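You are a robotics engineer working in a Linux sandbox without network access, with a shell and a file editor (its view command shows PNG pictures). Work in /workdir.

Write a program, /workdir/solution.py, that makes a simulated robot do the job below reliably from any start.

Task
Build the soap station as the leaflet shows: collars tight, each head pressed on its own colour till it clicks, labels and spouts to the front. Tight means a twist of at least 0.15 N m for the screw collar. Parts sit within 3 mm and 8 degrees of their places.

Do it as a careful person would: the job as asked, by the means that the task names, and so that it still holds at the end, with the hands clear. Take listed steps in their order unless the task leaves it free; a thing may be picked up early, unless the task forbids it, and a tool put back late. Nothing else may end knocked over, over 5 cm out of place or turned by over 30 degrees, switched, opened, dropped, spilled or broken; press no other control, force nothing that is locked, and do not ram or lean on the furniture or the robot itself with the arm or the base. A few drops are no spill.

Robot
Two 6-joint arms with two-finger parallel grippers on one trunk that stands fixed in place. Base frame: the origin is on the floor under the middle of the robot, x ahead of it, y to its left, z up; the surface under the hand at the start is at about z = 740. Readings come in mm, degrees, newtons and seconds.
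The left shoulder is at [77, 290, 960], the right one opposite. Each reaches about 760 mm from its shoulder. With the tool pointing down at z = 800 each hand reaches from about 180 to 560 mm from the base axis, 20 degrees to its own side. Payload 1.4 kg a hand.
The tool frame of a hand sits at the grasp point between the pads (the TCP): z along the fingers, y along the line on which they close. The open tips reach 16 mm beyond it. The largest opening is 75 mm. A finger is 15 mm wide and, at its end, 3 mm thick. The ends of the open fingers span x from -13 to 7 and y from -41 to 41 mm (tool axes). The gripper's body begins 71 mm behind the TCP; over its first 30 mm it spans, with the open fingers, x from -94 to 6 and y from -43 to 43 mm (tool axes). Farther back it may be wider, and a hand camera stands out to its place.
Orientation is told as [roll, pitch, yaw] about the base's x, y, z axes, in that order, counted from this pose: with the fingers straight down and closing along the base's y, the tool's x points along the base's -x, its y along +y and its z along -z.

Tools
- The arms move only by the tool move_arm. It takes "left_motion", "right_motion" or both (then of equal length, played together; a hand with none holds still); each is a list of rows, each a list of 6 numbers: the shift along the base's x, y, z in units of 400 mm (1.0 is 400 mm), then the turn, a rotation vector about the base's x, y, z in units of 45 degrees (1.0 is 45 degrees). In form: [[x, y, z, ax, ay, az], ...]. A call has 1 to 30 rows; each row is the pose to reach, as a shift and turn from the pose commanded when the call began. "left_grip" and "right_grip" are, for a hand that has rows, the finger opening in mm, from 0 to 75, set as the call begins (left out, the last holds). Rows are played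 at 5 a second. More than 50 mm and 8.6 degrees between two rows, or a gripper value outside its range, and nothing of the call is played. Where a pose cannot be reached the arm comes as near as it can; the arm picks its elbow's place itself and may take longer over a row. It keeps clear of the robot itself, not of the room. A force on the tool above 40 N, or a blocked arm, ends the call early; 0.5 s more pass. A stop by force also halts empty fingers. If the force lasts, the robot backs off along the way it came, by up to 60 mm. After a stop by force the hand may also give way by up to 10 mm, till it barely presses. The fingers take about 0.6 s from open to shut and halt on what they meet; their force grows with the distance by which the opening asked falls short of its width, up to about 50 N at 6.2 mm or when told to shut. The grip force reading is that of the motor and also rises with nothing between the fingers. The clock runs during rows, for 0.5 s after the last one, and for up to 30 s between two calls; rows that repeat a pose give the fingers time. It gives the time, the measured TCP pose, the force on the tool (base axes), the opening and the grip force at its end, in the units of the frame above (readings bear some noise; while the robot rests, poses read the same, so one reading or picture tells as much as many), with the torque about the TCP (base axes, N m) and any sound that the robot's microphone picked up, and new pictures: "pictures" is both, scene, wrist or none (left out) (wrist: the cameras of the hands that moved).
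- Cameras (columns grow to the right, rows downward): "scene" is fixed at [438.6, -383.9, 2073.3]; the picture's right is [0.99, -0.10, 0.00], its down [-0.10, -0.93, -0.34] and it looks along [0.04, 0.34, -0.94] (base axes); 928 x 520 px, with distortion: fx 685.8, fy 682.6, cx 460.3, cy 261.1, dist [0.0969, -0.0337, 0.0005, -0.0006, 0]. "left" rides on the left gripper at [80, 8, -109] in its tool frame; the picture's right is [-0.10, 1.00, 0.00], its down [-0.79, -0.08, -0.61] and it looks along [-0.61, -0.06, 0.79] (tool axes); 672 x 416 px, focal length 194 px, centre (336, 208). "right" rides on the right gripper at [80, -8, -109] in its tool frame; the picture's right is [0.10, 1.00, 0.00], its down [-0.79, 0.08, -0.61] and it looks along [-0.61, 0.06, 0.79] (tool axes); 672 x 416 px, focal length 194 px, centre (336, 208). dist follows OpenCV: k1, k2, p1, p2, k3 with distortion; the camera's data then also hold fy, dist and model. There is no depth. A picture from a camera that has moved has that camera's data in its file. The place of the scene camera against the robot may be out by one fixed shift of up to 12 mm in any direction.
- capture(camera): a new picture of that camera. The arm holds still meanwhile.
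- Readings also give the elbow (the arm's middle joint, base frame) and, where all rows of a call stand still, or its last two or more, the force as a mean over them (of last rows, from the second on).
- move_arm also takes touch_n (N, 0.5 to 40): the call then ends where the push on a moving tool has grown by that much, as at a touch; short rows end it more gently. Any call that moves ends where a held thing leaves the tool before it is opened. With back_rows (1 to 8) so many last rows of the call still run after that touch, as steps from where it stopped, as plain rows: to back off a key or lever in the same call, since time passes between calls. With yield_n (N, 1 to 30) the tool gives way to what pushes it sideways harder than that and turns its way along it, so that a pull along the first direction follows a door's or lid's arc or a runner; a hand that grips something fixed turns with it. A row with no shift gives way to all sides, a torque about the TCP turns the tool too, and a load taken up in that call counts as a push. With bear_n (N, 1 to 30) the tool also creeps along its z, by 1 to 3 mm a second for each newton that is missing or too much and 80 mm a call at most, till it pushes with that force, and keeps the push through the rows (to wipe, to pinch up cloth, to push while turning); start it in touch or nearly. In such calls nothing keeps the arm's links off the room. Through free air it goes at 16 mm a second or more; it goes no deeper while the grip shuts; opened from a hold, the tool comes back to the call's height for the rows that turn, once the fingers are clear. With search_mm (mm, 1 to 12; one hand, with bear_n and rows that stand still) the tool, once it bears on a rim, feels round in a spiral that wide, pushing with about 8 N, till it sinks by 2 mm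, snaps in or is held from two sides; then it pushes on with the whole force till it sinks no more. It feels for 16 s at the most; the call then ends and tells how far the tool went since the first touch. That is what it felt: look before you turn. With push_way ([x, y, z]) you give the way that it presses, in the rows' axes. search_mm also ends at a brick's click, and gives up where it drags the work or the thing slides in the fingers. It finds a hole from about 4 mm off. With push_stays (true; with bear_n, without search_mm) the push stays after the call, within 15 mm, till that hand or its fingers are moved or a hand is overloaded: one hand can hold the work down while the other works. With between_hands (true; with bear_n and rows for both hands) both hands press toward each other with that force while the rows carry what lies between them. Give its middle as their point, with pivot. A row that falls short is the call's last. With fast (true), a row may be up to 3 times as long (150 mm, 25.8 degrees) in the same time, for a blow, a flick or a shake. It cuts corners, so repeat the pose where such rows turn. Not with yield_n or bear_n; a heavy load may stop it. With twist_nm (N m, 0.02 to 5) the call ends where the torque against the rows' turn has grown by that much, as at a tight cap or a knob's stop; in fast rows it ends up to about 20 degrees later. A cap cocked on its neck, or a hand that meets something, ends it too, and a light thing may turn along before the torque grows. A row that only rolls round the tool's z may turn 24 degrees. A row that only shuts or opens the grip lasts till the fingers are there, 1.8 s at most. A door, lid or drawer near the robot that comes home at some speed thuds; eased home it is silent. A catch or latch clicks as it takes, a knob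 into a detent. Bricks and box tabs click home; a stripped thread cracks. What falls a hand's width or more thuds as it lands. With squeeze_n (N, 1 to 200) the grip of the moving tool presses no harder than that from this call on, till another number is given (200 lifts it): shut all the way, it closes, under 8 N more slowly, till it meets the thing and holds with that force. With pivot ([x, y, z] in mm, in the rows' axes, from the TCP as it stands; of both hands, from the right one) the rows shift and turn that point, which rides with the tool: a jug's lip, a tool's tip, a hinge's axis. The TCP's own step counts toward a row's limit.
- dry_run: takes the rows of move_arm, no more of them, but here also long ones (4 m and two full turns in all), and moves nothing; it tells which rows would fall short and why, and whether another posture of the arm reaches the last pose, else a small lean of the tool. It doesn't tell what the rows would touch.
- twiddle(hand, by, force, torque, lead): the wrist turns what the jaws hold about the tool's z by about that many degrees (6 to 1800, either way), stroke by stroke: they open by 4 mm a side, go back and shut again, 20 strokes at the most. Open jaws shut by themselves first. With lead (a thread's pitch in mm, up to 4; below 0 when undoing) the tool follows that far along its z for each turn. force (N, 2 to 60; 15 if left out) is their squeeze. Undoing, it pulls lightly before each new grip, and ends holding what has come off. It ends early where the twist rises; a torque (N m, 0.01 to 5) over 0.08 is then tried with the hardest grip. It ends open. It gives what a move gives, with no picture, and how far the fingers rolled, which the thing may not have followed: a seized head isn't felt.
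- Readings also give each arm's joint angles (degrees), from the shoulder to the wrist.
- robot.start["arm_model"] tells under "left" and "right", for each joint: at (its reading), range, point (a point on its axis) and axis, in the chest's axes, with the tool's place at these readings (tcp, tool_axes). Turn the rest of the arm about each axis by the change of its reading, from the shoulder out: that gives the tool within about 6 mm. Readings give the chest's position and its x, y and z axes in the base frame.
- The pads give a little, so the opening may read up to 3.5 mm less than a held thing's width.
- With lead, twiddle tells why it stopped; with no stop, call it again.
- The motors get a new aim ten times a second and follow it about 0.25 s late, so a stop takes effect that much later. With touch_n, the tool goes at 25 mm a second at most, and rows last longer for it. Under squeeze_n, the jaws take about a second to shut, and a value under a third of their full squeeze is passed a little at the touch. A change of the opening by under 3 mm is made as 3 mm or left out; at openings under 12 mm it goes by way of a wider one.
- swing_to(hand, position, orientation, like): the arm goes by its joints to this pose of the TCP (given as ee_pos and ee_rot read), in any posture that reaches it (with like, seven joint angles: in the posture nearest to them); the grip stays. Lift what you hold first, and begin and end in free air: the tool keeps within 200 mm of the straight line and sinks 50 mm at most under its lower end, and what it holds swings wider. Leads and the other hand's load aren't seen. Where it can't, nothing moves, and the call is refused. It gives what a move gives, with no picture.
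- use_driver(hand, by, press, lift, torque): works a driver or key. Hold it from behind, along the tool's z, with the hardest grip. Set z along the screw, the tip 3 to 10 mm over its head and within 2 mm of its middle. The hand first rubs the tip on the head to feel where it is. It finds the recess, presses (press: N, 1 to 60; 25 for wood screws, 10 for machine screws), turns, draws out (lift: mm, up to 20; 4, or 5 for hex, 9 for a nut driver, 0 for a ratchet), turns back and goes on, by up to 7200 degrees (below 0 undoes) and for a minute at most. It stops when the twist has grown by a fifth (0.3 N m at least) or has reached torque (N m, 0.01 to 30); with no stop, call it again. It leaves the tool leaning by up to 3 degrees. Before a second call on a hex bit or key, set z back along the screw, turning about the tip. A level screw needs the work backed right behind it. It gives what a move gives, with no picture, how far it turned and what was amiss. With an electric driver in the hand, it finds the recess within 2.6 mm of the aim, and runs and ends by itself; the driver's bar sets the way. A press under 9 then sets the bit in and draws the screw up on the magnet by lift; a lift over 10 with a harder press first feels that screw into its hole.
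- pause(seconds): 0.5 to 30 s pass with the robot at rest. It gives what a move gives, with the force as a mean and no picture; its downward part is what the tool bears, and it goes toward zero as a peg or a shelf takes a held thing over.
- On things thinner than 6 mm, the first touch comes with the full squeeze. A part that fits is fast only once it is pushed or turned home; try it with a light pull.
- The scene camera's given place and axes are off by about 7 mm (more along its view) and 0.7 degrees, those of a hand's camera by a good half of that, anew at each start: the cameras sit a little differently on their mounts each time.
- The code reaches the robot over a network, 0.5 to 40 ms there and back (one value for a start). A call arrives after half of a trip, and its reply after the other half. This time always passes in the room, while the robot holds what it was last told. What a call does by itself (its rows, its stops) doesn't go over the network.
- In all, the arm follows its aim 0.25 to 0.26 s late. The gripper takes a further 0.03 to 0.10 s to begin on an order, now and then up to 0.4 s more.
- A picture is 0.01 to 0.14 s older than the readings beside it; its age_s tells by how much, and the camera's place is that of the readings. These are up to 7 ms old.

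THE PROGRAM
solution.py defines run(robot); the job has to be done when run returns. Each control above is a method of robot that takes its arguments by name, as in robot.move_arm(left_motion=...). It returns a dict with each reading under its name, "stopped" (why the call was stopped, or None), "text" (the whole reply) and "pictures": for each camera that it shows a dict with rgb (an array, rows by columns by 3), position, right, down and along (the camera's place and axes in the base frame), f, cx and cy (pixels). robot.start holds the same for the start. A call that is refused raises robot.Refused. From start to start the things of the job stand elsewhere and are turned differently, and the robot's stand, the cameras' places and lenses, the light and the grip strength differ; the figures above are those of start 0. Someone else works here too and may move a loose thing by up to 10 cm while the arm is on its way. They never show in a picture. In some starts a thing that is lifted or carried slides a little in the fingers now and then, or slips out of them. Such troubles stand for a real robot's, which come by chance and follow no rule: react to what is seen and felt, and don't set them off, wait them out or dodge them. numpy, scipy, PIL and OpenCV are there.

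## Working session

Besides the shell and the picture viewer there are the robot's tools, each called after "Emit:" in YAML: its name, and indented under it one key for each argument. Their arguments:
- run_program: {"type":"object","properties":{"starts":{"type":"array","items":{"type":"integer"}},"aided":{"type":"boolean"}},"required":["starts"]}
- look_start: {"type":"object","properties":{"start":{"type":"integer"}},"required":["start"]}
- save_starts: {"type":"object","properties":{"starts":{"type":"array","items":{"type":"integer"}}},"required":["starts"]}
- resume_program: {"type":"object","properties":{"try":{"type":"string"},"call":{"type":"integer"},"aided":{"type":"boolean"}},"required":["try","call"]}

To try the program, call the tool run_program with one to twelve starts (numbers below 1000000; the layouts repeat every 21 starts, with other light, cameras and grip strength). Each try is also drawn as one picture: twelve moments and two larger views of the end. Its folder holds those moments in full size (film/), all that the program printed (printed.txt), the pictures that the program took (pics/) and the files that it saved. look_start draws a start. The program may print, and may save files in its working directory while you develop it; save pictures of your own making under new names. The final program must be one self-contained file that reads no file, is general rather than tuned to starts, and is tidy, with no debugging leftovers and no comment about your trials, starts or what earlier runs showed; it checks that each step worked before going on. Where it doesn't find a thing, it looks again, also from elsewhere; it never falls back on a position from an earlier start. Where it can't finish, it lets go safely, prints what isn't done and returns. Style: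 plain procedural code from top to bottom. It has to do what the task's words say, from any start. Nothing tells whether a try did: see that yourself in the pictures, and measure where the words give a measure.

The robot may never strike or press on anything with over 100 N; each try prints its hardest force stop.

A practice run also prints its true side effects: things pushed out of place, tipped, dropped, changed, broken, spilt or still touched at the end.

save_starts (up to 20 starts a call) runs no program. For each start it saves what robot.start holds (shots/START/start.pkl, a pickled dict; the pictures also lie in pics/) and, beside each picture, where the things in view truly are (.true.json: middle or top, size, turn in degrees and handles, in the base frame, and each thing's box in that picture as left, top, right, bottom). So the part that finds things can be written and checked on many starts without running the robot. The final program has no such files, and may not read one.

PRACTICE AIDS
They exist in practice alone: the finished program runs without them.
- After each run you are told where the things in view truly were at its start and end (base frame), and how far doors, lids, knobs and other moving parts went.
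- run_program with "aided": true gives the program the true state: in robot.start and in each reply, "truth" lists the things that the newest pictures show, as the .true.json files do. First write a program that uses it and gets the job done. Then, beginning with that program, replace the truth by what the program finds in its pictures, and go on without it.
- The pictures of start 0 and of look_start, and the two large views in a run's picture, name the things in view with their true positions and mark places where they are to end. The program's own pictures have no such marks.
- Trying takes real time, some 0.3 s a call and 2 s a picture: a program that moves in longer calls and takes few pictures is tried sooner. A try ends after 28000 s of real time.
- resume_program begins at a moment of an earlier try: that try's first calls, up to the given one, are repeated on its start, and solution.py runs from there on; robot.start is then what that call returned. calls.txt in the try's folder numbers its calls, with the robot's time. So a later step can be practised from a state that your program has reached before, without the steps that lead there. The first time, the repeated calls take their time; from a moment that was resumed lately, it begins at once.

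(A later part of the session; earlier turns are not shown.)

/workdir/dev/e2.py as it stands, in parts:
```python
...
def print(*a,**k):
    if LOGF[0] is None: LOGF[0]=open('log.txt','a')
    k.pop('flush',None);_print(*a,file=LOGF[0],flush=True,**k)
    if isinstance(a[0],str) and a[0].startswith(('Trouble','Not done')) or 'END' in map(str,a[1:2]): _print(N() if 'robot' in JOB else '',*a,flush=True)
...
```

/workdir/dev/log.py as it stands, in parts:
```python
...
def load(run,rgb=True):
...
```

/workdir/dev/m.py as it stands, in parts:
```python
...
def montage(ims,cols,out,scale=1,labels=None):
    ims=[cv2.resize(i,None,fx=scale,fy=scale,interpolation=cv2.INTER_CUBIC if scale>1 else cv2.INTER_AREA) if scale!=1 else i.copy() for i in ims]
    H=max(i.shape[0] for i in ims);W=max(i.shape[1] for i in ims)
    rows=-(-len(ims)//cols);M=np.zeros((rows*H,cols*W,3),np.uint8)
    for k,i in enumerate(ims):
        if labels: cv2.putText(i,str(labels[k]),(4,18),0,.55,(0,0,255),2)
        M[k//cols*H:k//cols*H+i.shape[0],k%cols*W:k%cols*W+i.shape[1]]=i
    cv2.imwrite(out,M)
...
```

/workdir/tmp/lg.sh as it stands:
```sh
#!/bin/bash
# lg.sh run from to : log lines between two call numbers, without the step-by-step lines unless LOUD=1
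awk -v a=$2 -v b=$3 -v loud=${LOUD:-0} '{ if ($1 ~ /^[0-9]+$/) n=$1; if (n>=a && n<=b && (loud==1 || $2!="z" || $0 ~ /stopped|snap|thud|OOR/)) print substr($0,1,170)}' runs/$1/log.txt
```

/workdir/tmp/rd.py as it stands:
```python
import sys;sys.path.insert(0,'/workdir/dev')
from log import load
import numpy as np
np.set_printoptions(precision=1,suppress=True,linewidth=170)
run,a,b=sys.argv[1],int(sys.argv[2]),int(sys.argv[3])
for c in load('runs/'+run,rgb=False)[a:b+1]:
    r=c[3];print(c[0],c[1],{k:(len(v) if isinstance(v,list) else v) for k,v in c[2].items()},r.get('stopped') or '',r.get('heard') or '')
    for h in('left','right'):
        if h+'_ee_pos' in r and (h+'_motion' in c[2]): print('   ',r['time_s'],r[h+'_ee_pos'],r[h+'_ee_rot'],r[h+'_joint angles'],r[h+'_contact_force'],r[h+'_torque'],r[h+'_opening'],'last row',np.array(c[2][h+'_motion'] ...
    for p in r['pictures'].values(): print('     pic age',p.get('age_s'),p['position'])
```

```bash
cd /workdir && tmp/lg.sh 033_start143 182 521 | cut -c1-130 | grep -v "HELD\|state\|check_label\|take_stock\|let_go" | head -120
```

```text
244 make_sure_of_front purple bottle
252 take left purple bottle w48 [  2.3 265.2 770.1  77.  -40.   -0. ] in thing [-91.2  50.    0. ]
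    256 TRUE soap bottle on holder [-201. -131.] foot 0.0 yaw 169 tilt 90
    256 fit purple bottle 1 0.8 107 [ 0.1 -0.1  0.   2.1 -1.   0.5]
    263 TRUE soap bottle on holder [-201. -131.] foot 0.0 yaw 169 tilt 90
    263 fit purple bottle 1 0.56 115 [ 0.2  0.  -0.3 -0.2  1.6  0.2]
      265 z 96.0 lag [0. 0. 0.] yaw 76 F [1.0, 0.6, -2.2] Mz 0.02 op 36.6 stopped in row 8 (left hand): the held thing left the to
Trouble: the purple bottle slipped out of the fingers
267 search purple bottle
331 make_sure_of_front purple bottle
331 take left purple bottle w24 [  8.7 270.  770.   54.6 -25.7 -33.7] in thing [150.6  60.    0. ]
    335 TRUE soap bottle on holder [-196. -131.] foot 0.0 yaw 169 tilt 90
    335 fit purple bottle 1 0.66 131 [ 0.3 -0.1  0.   0.2  0.9 -0.5]
    342 TRUE soap bottle on holder [-196. -131.] foot 0.0 yaw 168 tilt 90
    342 fit purple bottle 1 0.61 171 [-0.3  0.4 -0.5  1.1 -0.5 -0.2]
    346 TRUE soap bottle on holder [-197. -129.] foot 69.0 yaw -52 tilt 90
    346 fit purple bottle 1 0.63 133 [ 0.6  0.  -0.6  0.3  1.  -0.5]
346 line_up [-18.6 414.2 861.4  79.6  59.5   0.2]
    349 TRUE soap bottle on holder [-73.  -1.] foot 45.0 yaw 1 tilt 2
    349 fit purple bottle 1 0.58 141 [-0.2  0.1  0.1  0.1 -0.4  0.1]
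    349 fit holder 1 0.7 37 [ 0.1 -0.1 -0.1  0.3 -0.5  1.1]
    EST purple bottle [-73.1  -3.   46.3] 0.5 ERR bottle [-0.1  1.1 -0.5] lean 59
350 lower 
    365 TRUE soap bottle on holder [-75.   1.] foot 12.0 yaw 0 tilt 1
    365 fit purple bottle 1 0.51 110 [ 1.1  0.9 -0.7 -2.1  2.2  0.3]
367 check 
    369 TRUE soap bottle on holder [-74.   1.] foot 12.0 yaw 0 tilt 0
    369 fit holder 2 0.65 124 [ 0.7  0.8  0.1 -0.   0.8  0.7]
    369 fit purple bottle 1 0.62 94 [ 0.5  0.6  0.4 -0.6  0.6  0.2]
369 take left orange bottle w24 [ 21.8 618.  848.5  50.2  60.    0. ] in thing [-15.4  60.    0. ]
    372 TRUE lotion bottle on holder [-439.  181.] foot 0.0 yaw 177 tilt 0
    372 fit orange bottle 1 0.73 88 [-0.5 -0.1  0.   1.7 -7.3  3.4]
    379 TRUE lotion bottle on holder [-439.  181.] foot 0.0 yaw 177 tilt 0
    379 fit orange bottle 1 0.66 130 [-0.2  0.   0.8  0.5  1.2 -0.2]
    383 TRUE lotion bottle on holder [-437.  184.] foot 71.0 yaw 177 tilt 0
    383 fit orange bottle 1 0.77 103 [-0.3 -0.4  0.6 -0.4 -1.1  0.4]
383 line_up [-26.6 444.1 863.1 -79.7  60.1   0.1]
    387 TRUE lotion bottle on holder [-2.  3.] foot 46.0 yaw 0 tilt 1
    387 fit orange bottle 1 0.62 69 [ 0.3 -0.8  0.   0.5  0.5 -0.2]
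    387 fit holder 2 0.55 151 [-0.3 -0.3 -0.6  0.1 -2.7  1. ]
    EST orange bottle [-1.1  3.3 46.2] 0.7 ERR bottle [ 0.7 -0.2  0.4] lean 60
388 lower 
    403 TRUE lotion bottle on holder [1. 0.] foot 12.0 yaw -1 tilt 1
    403 fit orange bottle 1 0.59 53 [-0.4 -0.8  2.5  1.5 -0.7  0.1]
405 check 
    407 TRUE lotion bottle on holder [0. 0.] foot 12.0 yaw -1 tilt 0
    407 fit holder 3 0.61 214 [-0.1 -0.3 -0.1 -0.2 -1.8  1.3]
    407 fit orange bottle 1 0.69 78 [-0.1 -0.6  0.8  0.7 -0.2  0.1]
407 take left teal bottle w48 [ -1.  532.6 815.5  11.6  20.    0. ] in thing [ 0. 20.  0.]
    410 TRUE gel bottle on holder [-192.  137.] foot 0.0 yaw 101 tilt 0
    410 fit teal bottle 1 0.65 120 [-0.1 -0.6  0.5  7.1 -3.2  2. ]
    417 TRUE gel bottle on holder [-192.  137.] foot 0.0 yaw 101 tilt 0
    417 fit teal bottle 1 0.57 132 [-0.   0.2 -0.3 -3.7 -1.   0.3]
    424 TRUE gel bottle on holder [-192.  137.] foot 0.0 yaw 101 tilt 0
    424 fit teal bottle 1 0.58 132 [-0.   0.  -0.2 -1.1 -1.1 -0.4]
    428 TRUE gel bottle on holder [-192.  136.] foot 69.0 yaw 100 tilt 0
    428 fit teal bottle 1 0.66 115 [ 0.1 -0.9  0.1 -0.1 -0.6  0.4]
428 line_up [-35.2 484.7 829.4 -54.4  19.7  -0.1]
    431 TRUE gel bottle on holder [73.  1.] foot 48.0 yaw 0 tilt 1
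    431 fit teal bottle 1 0.5 92 [ 0.2  0.8  0.2 -1.   0.2  0. ]
    431 fit holder 3 0.38 122 [ 0.5 -0.6 -0.3  1.9  0.   1. ]
    EST teal bottle [71.8  0.6 48.6] 0.8 ERR bottle [ 0.6 -0.  -0.2] lean 19
432 lower 
    447 TRUE gel bottle on holder [75. -1.] foot 13.0 yaw -1 tilt 0
    447 fit teal bottle 1 0.44 54 [-0.1 -0.5 -0.6  1.1 -0.1  0.1]
449 check 
    451 TRUE gel bottle on holder [76. -1.] foot 12.0 yaw 0 tilt 0
    451 fit holder 4 0.49 237 [ 0.8 -0.3 -0.4  1.3  1.5  0.5]
    451 fit teal bottle 1 0.57 96 [-0.1 -0.   0.1  0.  -0.3  0. ]
451 take left bar w42 [-25.6 580.5 765.2 117.5 -30.    0. ] in thing [  0. -30.   0.]
    455 SWING [5.6, 0.0]
    456 TRUE locking bar on holder [113. 135.] foot 12.0 yaw 4 tilt 0
    456 fit bar 1 0.4 248 [ -0.2   0.3   2.6  10.6 -10.7   4. ]
    463 TRUE locking bar on holder [113. 135.] foot 12.0 yaw 4 tilt 0
    463 fit bar 1 0.33 220 [ 0.  -0.2  0.3  1.4 -0.3  0. ]
    467 TRUE locking bar on holder [111. 133.] foot 49.0 yaw 4 tilt 1
    467 fit bar 1 0.67 164 [ 0.2  1.4 -0.4  1.7 -0.5 -1. ]
467 line_up [-27.3 444.  857.6 117.4 -29.1  -0.4]
    470 SWING [1.6, 0.1]
    471 TRUE locking bar on holder [77. 37.] foot 132.0 yaw 0 tilt 2
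    471 fit bar 1 0.71 153 [-0.5 -0.  -0.1 -0.  -0.1  0. ]
    471 fit holder 4 0.64 228 [ 0.6 -0.2 -0.1 -1.8  2.6  2.5]
    EST bar [  1.   36.9 138.2] -179.5 ERR bar [75.9 -1.8  1.7] lean -28
    475 TRUE locking bar on holder [ 72. -39.] foot 137.0 yaw 0 tilt 2
    475 fit bar 1 0.65 154 [ 0.8 -0.  -0.  -0.1  0.  -0.1]
    475 fit holder 4 0.59 231 [-0.2 -0.  -0.3  1.8 -3.3 -2.1]
    EST bar [ -3.  -38.4 143.9] -180.0 ERR bar [74.9 -1.4  2.4] lean -28
    479 TRUE locking bar on holder [76. -2.] foot 132.0 yaw 0 tilt 2
    479 fit bar 1 0.58 157 [ 3.6 -1.3  0.2  0.3  0.6  2. ]
    479 fit holder 4 0.54 96 [ 0.2 -0.1  0.1 -1.4  1.2 -0.1]
    EST bar [  0.2  -2.  139.6] -179.9 ERR bar [75.6 -0.7  4. ] lean -29
480 lower 
    491 TRUE locking bar on holder [79.  1.] foot 125.0 yaw -1 tilt 5
    491 fit bar 1 0.59 156 [-5.1  0.4 -0.  -0.4 -0.7 -1. ]
492 line_up [-27.3 443.9 856.7 118.1 -30.    0.9]
    495 TRUE locking bar on holder [78. 39.] foot 140.0 yaw 0 tilt 1
    495 fit bar 1 0.73 155 [ 0.8  0.9 -0.1  0.2 -0.  -1. ]
    495 fit holder 4 0.65 207 [ 0.4 -0.2 -0.1 -1.5  2.   1.1]
    EST bar [  1.7  38.7 141.3] -179.7 ERR bar [76.3 -1.4 -0.2] lean -30
    499 TRUE locking bar on holder [ 71. -39.] foot 134.0 yaw 0 tilt 2
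    499 fit bar 1 0.64 155 [ 0.7 -0.  -0.  -0.1  0.1 -0.1]
    499 fit holder 4 0.57 234 [ 0.  -0.  -0.2  1.3 -2.6 -0.9]
    EST bar [ -4.1 -38.6 141.8] -180.0 ERR bar [75.  -1.   3.2] lean -28
    503 TRUE locking bar on holder [76. -3.] foot 130.0 yaw 0 tilt 2
    503 fit bar 1 0.61 156 [ 2.9 -1.6  0.1  0.2  0.5  2.3]
    503 fit holder 4 0.53 100 [ 0.2 -0.1  0.  -1.3  1.1 -0.3]
    EST bar [ -0.3  -2.3 139.7] -179.9 ERR bar [76.  -1.3  4.1] lean -28
504 lower 
    519 TRUE locking bar on holder [77.  0.] foot 109.0 yaw -1 tilt 5
    519 fit bar 1 0.63 111 [ 8.7  1.4 -0.1  0.3  0.5 -0.4]
521 check 
```

```bash
cd /workdir && python tmp/rd.py 033_start143 67 72 | cut -c1-200; python tmp/rd.py 033_start143 452 456 | cut -c1-200; python - <<'E'
import sys;sys.path.insert(0,'/workdir/dev')
from m import montage
from log import load
import cv2
for c in load('/workdir/runs/033_start143',False)[440:457]:
    for t in c[3].get('truth',[]):
        if t['name'] in('locking bar','pump holder','bar rest'): print(c[0],t['name'],t['centre'],t['yaw'])
montage([cv2.imread(f'/workdir/runs/033_start143/ov/{n:03d}.jpg') for n in (67,71,456,467)],2,'/workdir/tmp/m.png')
a=cv2.imread('/workdir/tmp/m.png');cv2.imwrite('/workdir/tmp/m.png',cv2.resize(a,None,fx=.6,fy=.6))
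E
tmp/lg.sh 033_start135 205 222 | cut -c1-150
```

```text
67 capture {'camera': 'left'}  
     pic age 0.037 [355.  396.2 930. ]
68 move_arm {'left_motion': 6, 'squeeze_n': 25, 'left_grip': 0.0}  
    126.4 [345.0, 320.2, 818.4] [5.5, 1.7, -100.2] [5.5, 9.5, 0.0, 134.9, 30.0, 91.3, -94.9] [-2.5, -0.3, 0.4] [0.04, -0.04, 0.0] 47.7 last row [0. 0. 0. 0. 0. 0.]
69 move_arm {'left_motion': 8}  
    128.6 [344.0, 321.1, 888.8] [5.6, 1.7, -100.1] [5.3, 0.1, 0.0, 126.4, 47.7, 91.2, -94.9] [0.4, -0.2, -3.6] [0.04, -0.07, 0.04] 47.5 last row [-1.2  0.1 71.1 -0.  -0.1 -0.1]
70 pause {'seconds': 0.5}  
71 capture {'camera': 'left'}  
     pic age 0.022 [ 353.2  397.6 1000.1]
72 move_arm {'left_motion': 15}  
    133.3 [467.6, 164.6, 873.8] [5.8, 1.3, -89.8] [25.1, 37.3, 0.0, 79.8, 58.2, 93.6, -64.9] [0.0, 2.0, 12.1] [-0.22, 0.16, 0.0] 47.9 last row [ 125.  -164.5  -24.6   -3.1    0.4   10.6]
452 move_arm {'left_motion': 26, 'left_grip': 58.0}  
    684.3 [601.0, 143.5, 860.4] [-12.8, 7.7, 71.9] [9.0, 70.1, 0.0, 25.0, 73.3, 80.5, 82.7] [-9.9, 1.5, -2.8] [-0.09, -1.0, -0.05] 59.8 last row [104.8 149.3 -54.6  -7.3  49.3 156.9]
453 move_arm {'left_motion': 7, 'left_grip': 58.0}  
    686.3 [587.2, 39.1, 806.7] [-3.8, 29.3, 90.4] [15.3, 71.0, 0.0, 42.9, 53.4, 63.1, 109.8] [10.9, -2.3, -1.7] [0.05, 0.05, 0.02] 59.8 last row [  21.4 -112.3  -39.7  -21.     2.5   16.1]
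454 pause {'seconds': 0.5}  
455 pause {'seconds': 0.5}  
456 capture {'camera': 'left'}  
     pic age 0.024 [571.5  21.2 943.4]
440 locking bar [598.0, 43.0, 757.0] -88.0
440 bar rest [598.0, 43.0, 746.0] -88.0
440 pump holder [613.0, -209.0, 790.0] -100.0
441 locking bar [598.0, 43.0, 757.0] -88.0
441 bar rest [598.0, 43.0, 746.0] -88.0
441 pump holder [613.0, -209.0, 790.0] -100.0
442 locking bar [598.0, 43.0, 757.0] -88.0
442 bar rest [598.0, 43.0, 746.0] -88.0
442 pump holder [613.0, -209.0, 790.0] -100.0
443 locking bar [598.0, 43.0, 757.0] -88.0
443 bar rest [598.0, 43.0, 746.0] -88.0
443 pump holder [613.0, -209.0, 790.0] -100.0
444 locking bar [598.0, 43.0, 757.0] -88.0
444 bar rest [598.0, 43.0, 746.0] -88.0
444 pump holder [613.0, -209.0, 790.0] -100.0
445 locking bar [598.0, 43.0, 757.0] -88.0
445 bar rest [598.0, 43.0, 746.0] -88.0
445 pump holder [613.0, -209.0, 790.0] -100.0
446 locking bar [598.0, 43.0, 757.0] -88.0
446 bar rest [598.0, 43.0, 746.0] -88.0
446 pump holder [613.0, -209.0, 790.0] -100.0
447 locking bar [598.0, 43.0, 757.0] -88.0
447 bar rest [598.0, 43.0, 746.0] -88.0
447 pump holder [613.0, -209.0, 790.0] -100.0
448 locking bar [598.0, 43.0, 757.0] -88.0
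448 bar rest [598.0, 43.0, 746.0] -88.0
448 pump holder [613.0, -209.0, 790.0] -100.0
449 locking bar [598.0, 43.0, 757.0] -88.0
449 bar rest [598.0, 43.0, 746.0] -88.0
449 pump holder [613.0, -209.0, 790.0] -100.0
450 locking bar [598.0, 43.0, 757.0] -88.0
450 bar rest [598.0, 43.0, 746.0] -88.0
450 pump holder [613.0, -209.0, 790.0] -100.0
451 locking bar [598.0, 43.0, 757.0] -88.0
451 bar rest [598.0, 43.0, 746.0] -88.0
451 pump holder [613.0, -209.0, 790.0] -100.0
452 locking bar [598.0, 43.0, 757.0] -88.0
452 bar rest [598.0, 43.0, 746.0] -88.0
453 locking bar [605.0, -19.0, 757.0] -86.0
453 bar rest [607.0, -6.0, 746.0] -86.0
453 pump holder [617.0, -247.0, 790.0] -102.0
454 locking bar [605.0, -19.0, 757.0] -86.0
454 bar rest [607.0, -6.0, 746.0] -86.0
454 pump holder [617.0, -247.0, 790.0] -102.0
455 locking bar [605.0, -19.0, 757.0] -86.0
455 bar rest [607.0, -6.0, 746.0] -86.0
455 pump holder [617.0, -247.0, 790.0] -102.0
456 locking bar [605.0, -19.0, 757.0] -86.0
456 bar rest [607.0, -6.0, 746.0] -86.0
456 pump holder [617.0, -247.0, 790.0] -102.0
    205 TRUE lotion bottle on holder [-323.2  229. ] foot 0.0 yaw 147 tilt 0
205 take_stock 
    205 fit orange bottle 1 0.68 118 [-0.1 -0.2  0.1 -1.2  1.4 -3.7]
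205 check_label 
    212 TRUE lotion bottle on holder [-323.2  229. ] foot 0.0 yaw 147 tilt 0
    212 fit orange bottle 1 0.56 127 [ 0.1  0.  -0.1 -0.7  0.9 -0.1]
      214 z 131.2 lag [0. 0. 0.] yaw 69 F [-0.5, -1.1, 0.2] Mz -0.01 op 15.0 stopped in row 7 (left hand): the held thing left the tool; the commanded
Trouble: the orange bottle slipped out of the fingers
214 state 361 s cpu 41
214 let_go 
216 search orange bottle
```

View /workdir/tmp/m.png

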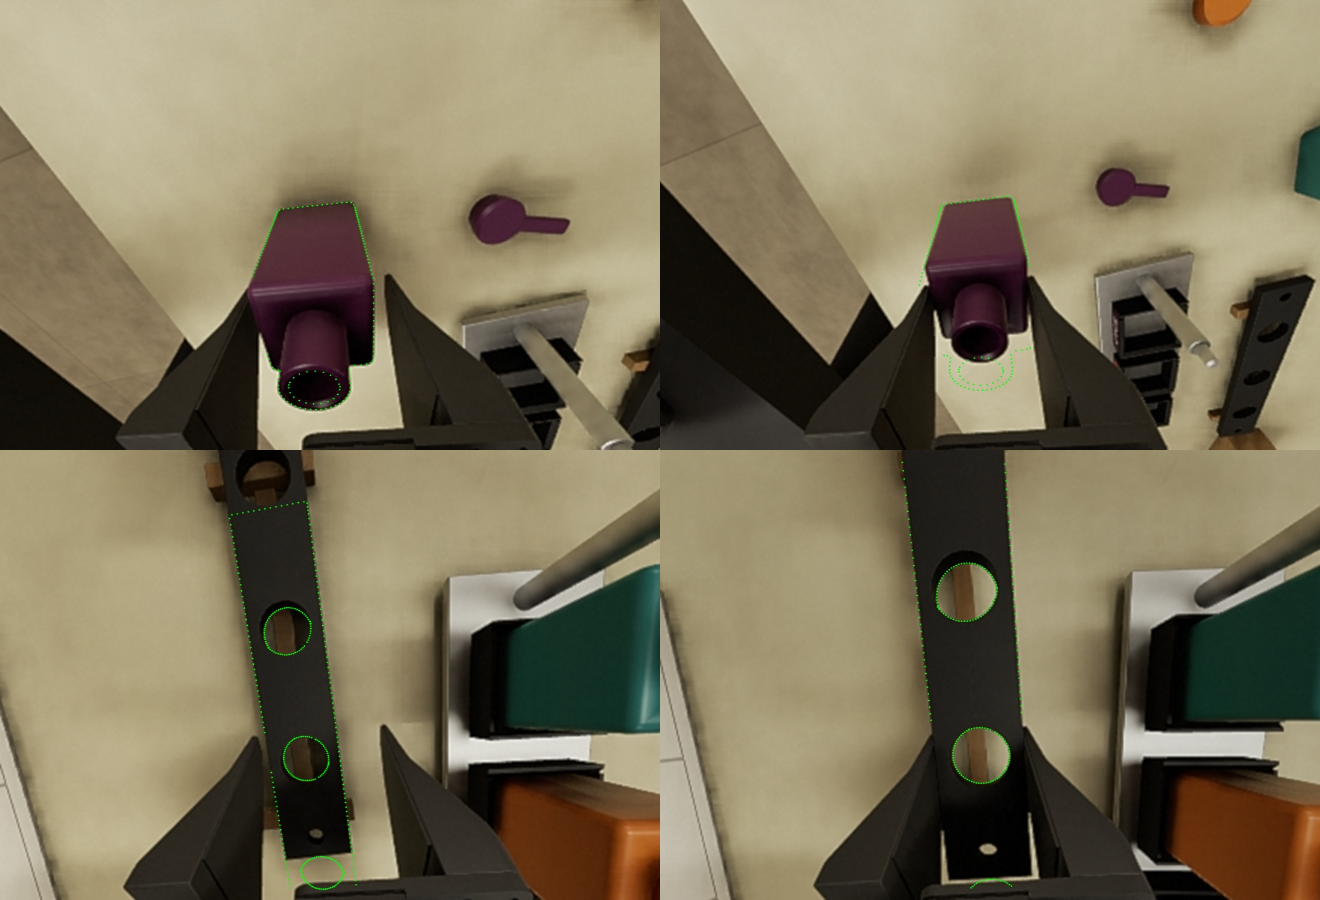

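```bash
cd /workdir && grep -n "^45[0-4]\b\|^ *45[0-4][ :]" runs/033_start143/calls.txt | cut -c1-120; cp solution.py tmp/sol_keep.py; cat > solution.py <<'E'
import sys;sys.path.insert(0,'/workdir/dev')
from log import load
import numpy as np
np.set_printoptions(precision=1,suppress=True,linewidth=170)
def show(tag,r):
    print(tag,r['time_s'],r['left_ee_pos'],r['left_ee_rot'],r['left_joint angles'],r['left_contact_force'],r['left_torque'],[t['centre'] for t in r.get('truth',[]) if 'locking' in t['name']])
def run(robot):
    C=load('/workdir/runs/033_start143',False)
    show('start',robot.start)
    print(np.array(C[452][2]['left_motion'])[-8:]*[400,400,400,45,45,45]);print(np.array(C[453][2]['left_motion'])*[400,400,400,45,45,45])
    show('452',robot.move_arm(**C[452][2]))
    for i in range(5): show('pause',robot.pause(seconds=.5))
    show('453',robot.move_arm(**C[453][2]))
    for i in range(4): show('pause',robot.pause(seconds=.5))
E
```

```text
450:450 675.3 s pause
451:451 675.3 s capture
452:452 684.3 s move_arm
453:453 686.3 s move_arm
454:454 687.3 s pause
```

Emit:
resume_program:
  try: "runs/033_start143"
  call: 451
  aided: true

```text
start 143: the program ran to its end; ended at 692 s after 11 calls; force stops 2, the hardest at 40 N; side effects: none; picture: runs/034_start143/film.png
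truly, at the start (base frame, mm): soap station holder middle [470.0, 94.0, 799.0], turned -90.0 degrees; locking bar middle [598.0, 43.0, 757.0], turned -88.0 degrees; soap bottle middle [344.0, 322.0, 799.0], turned -101.0 degrees; pump insert middle [623.0, -150.0, 808.0], turned -100.0 degrees; lotion bottle middle [651.0, 533.0, 799.0], turned 87.0 degrees; pump insert middle [613.0, -209.0, 808.0], turned -100.0 degrees; gel bottle middle [607.0, 286.0, 799.0], turned 11.0 degrees; pump insert middle [602.0, -268.0, 808.0], turned -100.0 degrees; screw collar middle [376.0, 2.0, 749.0], turned -140.0 degrees; pump head middle [460.0, 305.0, 749.0], turned 69.0 degrees; screw collar middle [441.0, -160.0, 749.0], turned -125.0 degrees; pump head middle [497.0, 403.0, 749.0], turned -118.0 degrees; screw collar middle [483.0, -263.0, 749.0], turned -128.0 degrees; pump head middle [449.0, 514.0, 749.0], turned -17.0 degrees; bar rest middle [598.0, 43.0, 746.0], turned -88.0 degrees; pump holder middle [613.0, -209.0, 790.0], turned -100.0 degrees
truly, at the end (base frame, mm): soap station holder middle [470.0, 94.0, 799.0], turned -90.0 degrees; locking bar middle [596.0, 40.0, 757.0], turned -87.0 degrees; soap bottle middle [471.0, 168.0, 811.0], turned -90.0 degrees; pump insert middle [623.0, -150.0, 808.0], turned -100.0 degrees; lotion bottle middle [470.0, 94.0, 811.0], turned -91.0 degrees; pump insert middle [613.0, -209.0, 808.0], turned -100.0 degrees; gel bottle middle [469.0, 18.0, 811.0], turned -90.0 degrees; pump insert middle [602.0, -268.0, 808.0], turned -100.0 degrees; screw collar middle [376.0, 2.0, 749.0], turned -140.0 degrees; pump head middle [460.0, 305.0, 749.0], turned 69.0 degrees; screw collar middle [441.0, -160.0, 749.0], turned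 -125.0 degrees; pump head middle [497.0, 403.0, 749.0], turned -118.0 degrees; screw collar middle [483.0, -263.0, 749.0], turned -128.0 degrees; pump head middle [449.0, 514.0, 749.0], turned -17.0 degrees; bar rest middle [599.0, 43.0, 746.0], turned -88.0 degrees; pump holder middle [613.0, -209.0, 790.0], turned -100.0 degrees
start 675.3 [466.4, -2.2, 910.8] [5.8, -23.9, -91.8] [35.1, 43.5, 0.0, 60.5, 57.4, 73.6, -52.8] [-5.1, 3.2, -1.5] [0.0, -0.06, 0.06] [[598.0, 43.0, 757.0]]
[[ 41.1 284.1  19.5  -8.8   7.9 137.2]
 [ 52.7 267.4   8.1  -7.7  13.1 140.7]
 [ 63.5 249.8  -3.1  -6.9  18.5 144. ]
 [ 73.4 231.4 -14.1  -6.3  24.2 147.1]
 [ 82.5 212.1 -24.7  -6.1  30.1 150. ]
 [ 90.8 191.9 -35.   -6.1  36.3 152.6]
 [ 98.2 171.  -45.   -6.5  42.7 154.9]
 [104.8 149.3 -54.6  -7.3  49.3 156.9]]
[[   5.9  -22.5   -9.2   -4.3    1.     3.4]
 [  11.3  -45.7  -17.9   -8.7    1.7    6.9]
 [  15.9  -69.7  -26.3  -13.1    2.2   10.3]
 [  18.7  -87.9  -32.2  -16.5    2.4   12.8]
 [  20.2 -100.4  -36.2  -18.8    2.5   14.5]
 [  21.1 -108.4  -38.6  -20.3    2.5   15.6]
 [  21.4 -112.3  -39.7  -21.     2.5   16.1]]
452 681.1 [602.2, 143.3, 860.4] [-13.2, 7.9, 71.6] [8.9, 70.6, 0.0, 24.2, 73.3, 80.3, 82.4] [-7.4, 1.3, -4.0] [-0.12, -1.08, -0.06] [[598.0, 43.0, 757.0]]
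pause 682.1 [625.7, 139.0, 867.1] [-19.3, 6.8, 70.8] [8.9, 70.7, 0.0, 23.8, 67.5, 80.3, 82.5] [-11.6, -0.2, -3.7] [-0.26, -1.76, -0.08] [[598.0, 43.0, 757.0]]
pause 683.3 [629.9, 134.8, 857.0] [-20.9, 9.0, 70.3] [8.6, 69.5, 0.0, 29.5, 61.8, 77.7, 82.7] [-5.2, 0.5, -4.9] [0.07, 0.07, -0.04] [[596.0, 40.0, 757.0]]
pause 684.1 [618.8, 136.1, 844.7] [-18.0, 9.6, 70.7] [8.6, 69.1, 0.0, 32.3, 62.3, 77.7, 82.6] [8.6, -1.3, -1.2] [0.01, 0.03, -0.02] [[596.0, 40.0, 757.0]]
pause 685.1 [619.1, 136.3, 843.3] [-18.1, 9.6, 70.7] [8.6, 69.1, 0.0, 32.7, 61.8, 77.7, 82.6] [10.3, -2.0, -0.5] [0.0, 0.08, 0.0] [[596.0, 40.0, 757.0]]
pause 686.1 [619.1, 136.3, 843.4] [-18.1, 9.6, 70.7] [8.6, 69.1, 0.0, 32.7, 61.8, 77.7, 82.6] [10.7, -0.9, 0.0] [0.01, 0.06, 0.01] [[596.0, 40.0, 757.0]]
453 688.0 [643.0, 24.4, 805.9] [-20.4, 30.1, 86.3] [16.3, 73.2, 0.0, 42.7, 35.4, 67.5, 114.0] [10.9, -1.8, -2.0] [0.13, 0.04, -0.01] [[596.0, 40.0, 757.0]]
pause 689.0 [641.7, 24.6, 803.8] [-20.2, 30.1, 86.4] [16.3, 73.2, 0.0, 43.1, 35.3, 67.5, 113.9] [9.2, -1.7, -1.9] [0.04, 0.01, -0.02] [[596.0, 40.0, 757.0]]
pause 690.1 [641.6, 24.6, 803.8] [-20.2, 30.1, 86.4] [16.3, 73.2, 0.0, 43.1, 35.3, 67.5, 113.9] [8.9, -1.3, -1.3] [0.08, 0.03, 0.0] [[596.0, 40.0, 757.0]]
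pause 691.1 [641.6, 24.6, 803.8] [-20.2, 30.1, 86.4] [16.3, 73.2, 0.0, 43.1, 35.3, 67.5, 113.9] [8.4, -2.1, -1.5] [0.1, 0.03, -0.01] [[596.0, 40.0, 757.0]]
pause 692.1 [641.6, 24.6, 803.9] [-20.2, 30.1, 86.4] [16.3, 73.1, 0.0, 43.1, 35.3, 67.5, 113.9] [8.7, -1.0, -0.5] [0.03, 0.03, 0.01] [[596.0, 40.0, 757.0]]
```

```bash
cd /workdir && cp tmp/sol_keep.py solution.py; ls runs/034_start143/film; tail -12 runs/034_start143/calls.txt; python - <<'E'
import sys,glob;sys.path.insert(0,'/workdir/dev')
from m import montage
import cv2
fs=sorted(glob.glob('/workdir/runs/034_start143/film/*.png'));ims=[cv2.imread(f) for f in fs];print(ims[0].shape)
montage([cv2.resize(i,None,fx=700/i.shape[1],fy=700/i.shape[1]) for i in ims[:6]],2,'/workdir/tmp/m.png')
E
grep -h -B1 SWING runs/033_*/log.txt | grep -v "^--" | cut -c1-110 | head -40
```

```text
00_0s.png
01_23s.png
02_54s.png
03_105s.png
04_136s.png
05_171s.png
06_225s.png
07_285s.png
08_358s.png
09_443s.png
10_577s.png
11_692s.png
451 675.3 s capture
452 681.1 s move_arm
453 682.1 s pause
454 683.3 s pause
455 684.1 s pause
456 685.1 s pause
457 686.1 s pause
458 688.0 s move_arm
459 689.0 s pause
460 690.1 s pause
461 691.1 s pause
462 692.1 s pause
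(400, 640, 3)
    448 fit block 4 0.7 315 [-0.1  0.1  0.1  0.3  0.7 -0.1]
    453 SWING [1.8, 1.8, 0.5]
    317 fit purple bottle 1 0.58 60 [ 0.   0.1  0.2 -0.8  1.5 -0. ]
    321 SWING [2.6, 0.5]
530 line_up [ 41.6 485.3 880.8  40.1  19.1  -0.3]
    533 SWING [2.6, 0.1]
    603 fit collar 3 1 0.93 15 [-0.1 -0.1 -0.1  2.9 -2.5 -0.6]
    610 SWING [1.5, 0.1]
316 check 
    318 SWING [1.2, 0.1]
92 take left purple bottle w48 [-12.6 594.3 814.1  11.6  40.    0. ] in thing [-91.  40.   0.]
    96 SWING [2.1, 0.1]
      642 z 186.5 lag [-0.1 -1.8 -2. ] yaw 100 F [-2.3, -1.3, -0.9] Mz -0.01 op 44.2   
    644 SWING [1.3, 0.1]
    391 fit orange bottle 1 0.56 58 [ 0.1  0.1 -0.   0.3  0.5 -0. ]
    395 SWING [1.3, 0.6]
716 take right teal head w27 [ 63.2 568.6 763.   -5.9  30.    0. ] in thing [90.8 30.   0. ]
    719 SWING [1.2, 0.0]
    785 fit orange head 1 0.52 48 [ 0.1  0.   0.2 -0.4 -0.3 -0.4]
    789 SWING [1.4, 0.1]
451 take left bar w42 [-25.6 580.5 765.2 117.5 -30.    0. ] in thing [  0. -30.   0.]
    455 SWING [5.6, 0.0]
467 line_up [-27.3 444.  857.6 117.4 -29.1  -0.4]
    470 SWING [1.6, 0.1]
530 search holder
    604 SWING [2.0, 0.0]
    320 fit block 2 0.56 135 [ 0.1  0.3  0.4 -0.5 -1.7  3.3]
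    327 SWING [2.2, 0.1]
      487 z 150.4 lag [-0.1  0.3  1.4] yaw -9 F [1.7, 0.7, 1.4] Mz -0.01 op 31.9   
    489 SWING [1.4, 0.1]
107 line_up [ -48.6  575.   865.2 -123.4  -29.6   -0.4]
    111 SWING [1.6, 0.1]
    517 fit block 3 0.67 292 [-0.1  0.1 -0.1  0.3  0.8 -0.2]
    521 SWING [1.5, 0.0]
773 check 
    775 SWING [2.0, 0.0]
```

View /workdir/tmp/m.png

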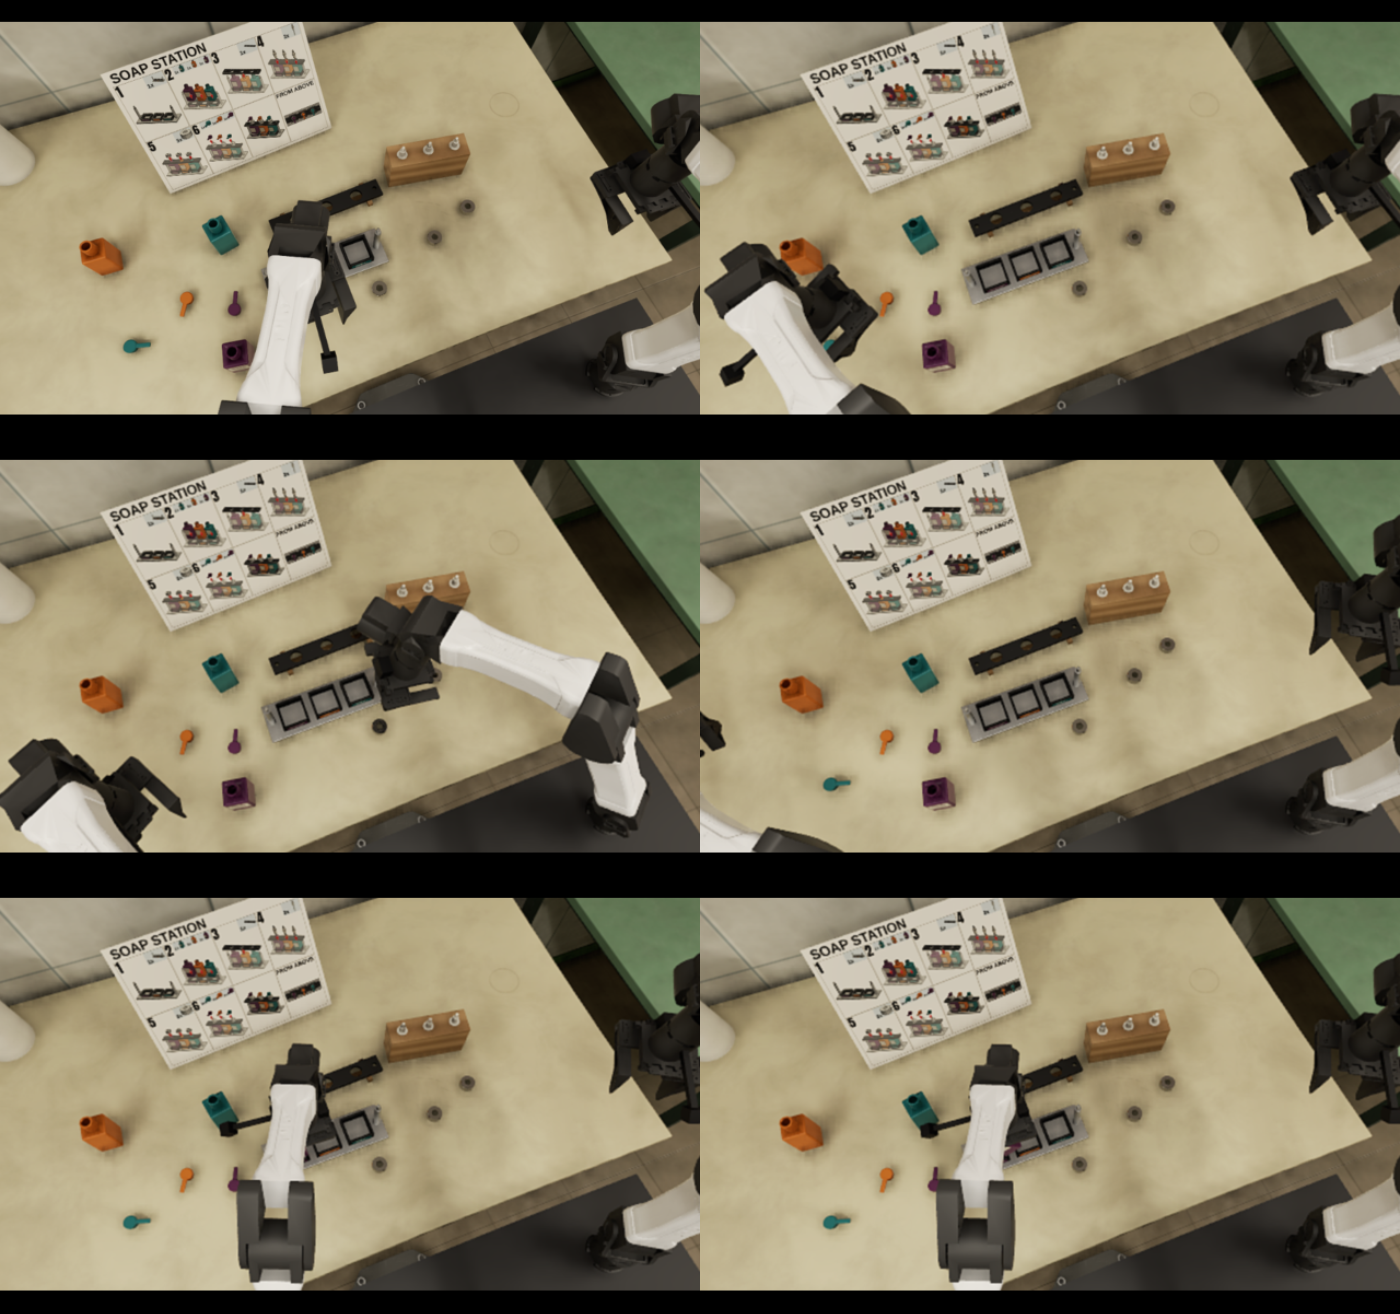

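```bash
cd /workdir && cat > solution.py <<'E'
import sys;sys.path.insert(0,'/workdir/dev')
from log import load
import numpy as np,cv2
np.set_printoptions(precision=1,suppress=True,linewidth=170)
def show(tag,r):
    print(tag,r['time_s'],r['left_ee_pos'],r['left_ee_rot'],r['left_joint angles'],r['left_contact_force'],r['left_torque'],r['stopped'],r.get('heard'))
    for c,p in r['pictures'].items(): cv2.imwrite(f'{tag}_{c}.png',p['rgb'][:,:,::-1])
def run(robot):
    C=load('/workdir/runs/033_start143',False)
    show('a',robot.move_arm(pictures='both',**C[452][2]))
    for i in 'bcd': show(i,robot.move_arm(left_motion=[[0]*6],pictures='both'))
E
```

```text
(no output)
```

Emit:
resume_program:
  try: "runs/033_start143"
  call: 451

```text
start 143: the program ran to its end; ended at 685 s after 4 calls; force stops 1, the hardest at 40 N; side effects: none; picture: runs/035_start143/film.png
truly, at the start (base frame, mm): soap station holder middle [470.0, 94.0, 799.0], turned -90.0 degrees; locking bar middle [598.0, 43.0, 757.0], turned -88.0 degrees; soap bottle middle [344.0, 322.0, 799.0], turned -101.0 degrees; pump insert middle [623.0, -150.0, 808.0], turned -100.0 degrees; lotion bottle middle [651.0, 533.0, 799.0], turned 87.0 degrees; pump insert middle [613.0, -209.0, 808.0], turned -100.0 degrees; gel bottle middle [607.0, 286.0, 799.0], turned 11.0 degrees; pump insert middle [602.0, -268.0, 808.0], turned -100.0 degrees; screw collar middle [376.0, 2.0, 749.0], turned -140.0 degrees; pump head middle [460.0, 305.0, 749.0], turned 69.0 degrees; screw collar middle [441.0, -160.0, 749.0], turned -125.0 degrees; pump head middle [497.0, 403.0, 749.0], turned -118.0 degrees; screw collar middle [483.0, -263.0, 749.0], turned -128.0 degrees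; pump head middle [449.0, 514.0, 749.0], turned -17.0 degrees; bar rest middle [598.0, 43.0, 746.0], turned -88.0 degrees; pump holder middle [613.0, -209.0, 790.0], turned -100.0 degrees
truly, at the end (base frame, mm): soap station holder middle [470.0, 94.0, 799.0], turned -90.0 degrees; locking bar middle [599.0, 41.0, 757.0], turned -88.0 degrees; soap bottle middle [471.0, 168.0, 811.0], turned -90.0 degrees; pump insert middle [623.0, -150.0, 808.0], turned -100.0 degrees; lotion bottle middle [470.0, 94.0, 811.0], turned -91.0 degrees; pump insert middle [613.0, -209.0, 808.0], turned -100.0 degrees; gel bottle middle [469.0, 18.0, 811.0], turned -90.0 degrees; pump insert middle [602.0, -268.0, 808.0], turned -100.0 degrees; screw collar middle [376.0, 2.0, 749.0], turned -140.0 degrees; pump head middle [460.0, 305.0, 749.0], turned 69.0 degrees; screw collar middle [441.0, -160.0, 749.0], turned -125.0 degrees; pump head middle [497.0, 403.0, 749.0], turned -118.0 degrees; screw collar middle [483.0, -263.0, 749.0], turned -128.0 degrees; pump head middle [449.0, 514.0, 749.0], turned -17.0 degrees; bar rest middle [598.0, 43.0, 746.0], turned -88.0 degrees; soap station leaflet middle [883.0, 170.0, 873.0], turned -85.0 degrees
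a 681.1 [602.5, 143.3, 860.4] [-13.2, 7.9, 71.6] [8.9, 70.6, 0.0, 24.2, 73.3, 80.3, 82.4] [-7.7, 0.6, -3.6] [-0.14, -1.13, -0.04] None None
b 682.4 [630.4, 138.3, 869.2] [-20.6, 6.6, 70.7] [8.9, 70.4, 0.0, 24.3, 66.0, 80.3, 82.5] [-26.2, 3.4, -0.3] [-0.09, -0.37, -0.04] stopped in row 1 (left hand): the arm was blocked; the commanded pose is now the measured one None
c 684.2 [599.7, 141.4, 817.0] [-11.9, 10.7, 71.9] [8.4, 71.4, 0.0, 33.0, 65.4, 77.7, 82.5] [-20.9, 3.3, -6.2] [0.0, 0.0, 0.03] stopped in row 1 (left hand): the force on the tool passed its limit at 40 N (the readings are from after the stop); the commanded pose is now the measured one None
d 685.0 [603.1, 141.0, 820.9] [-12.9, 10.5, 71.7] [8.4, 71.2, 0.0, 32.7, 65.0, 77.7, 82.5] [9.5, -0.9, -1.3] [-0.01, 0.05, -0.01] None None
```

```bash
cd /workdir && cp tmp/sol_keep.py solution.py; d=$(ls -d runs/035*); python - <<E
import sys,glob;sys.path.insert(0,'/workdir/dev')
from m import montage
import cv2
ims=[]
for k in 'abcd':
    s=cv2.imread('$d/'+k+'_scene.png');w=cv2.imread('$d/'+k+'_left.png')
    ims+=[s[60:400,130:680],cv2.resize(w,(550,340))]
montage(ims,2,'/workdir/tmp/m.png')
E
```

```text
(no output)
```

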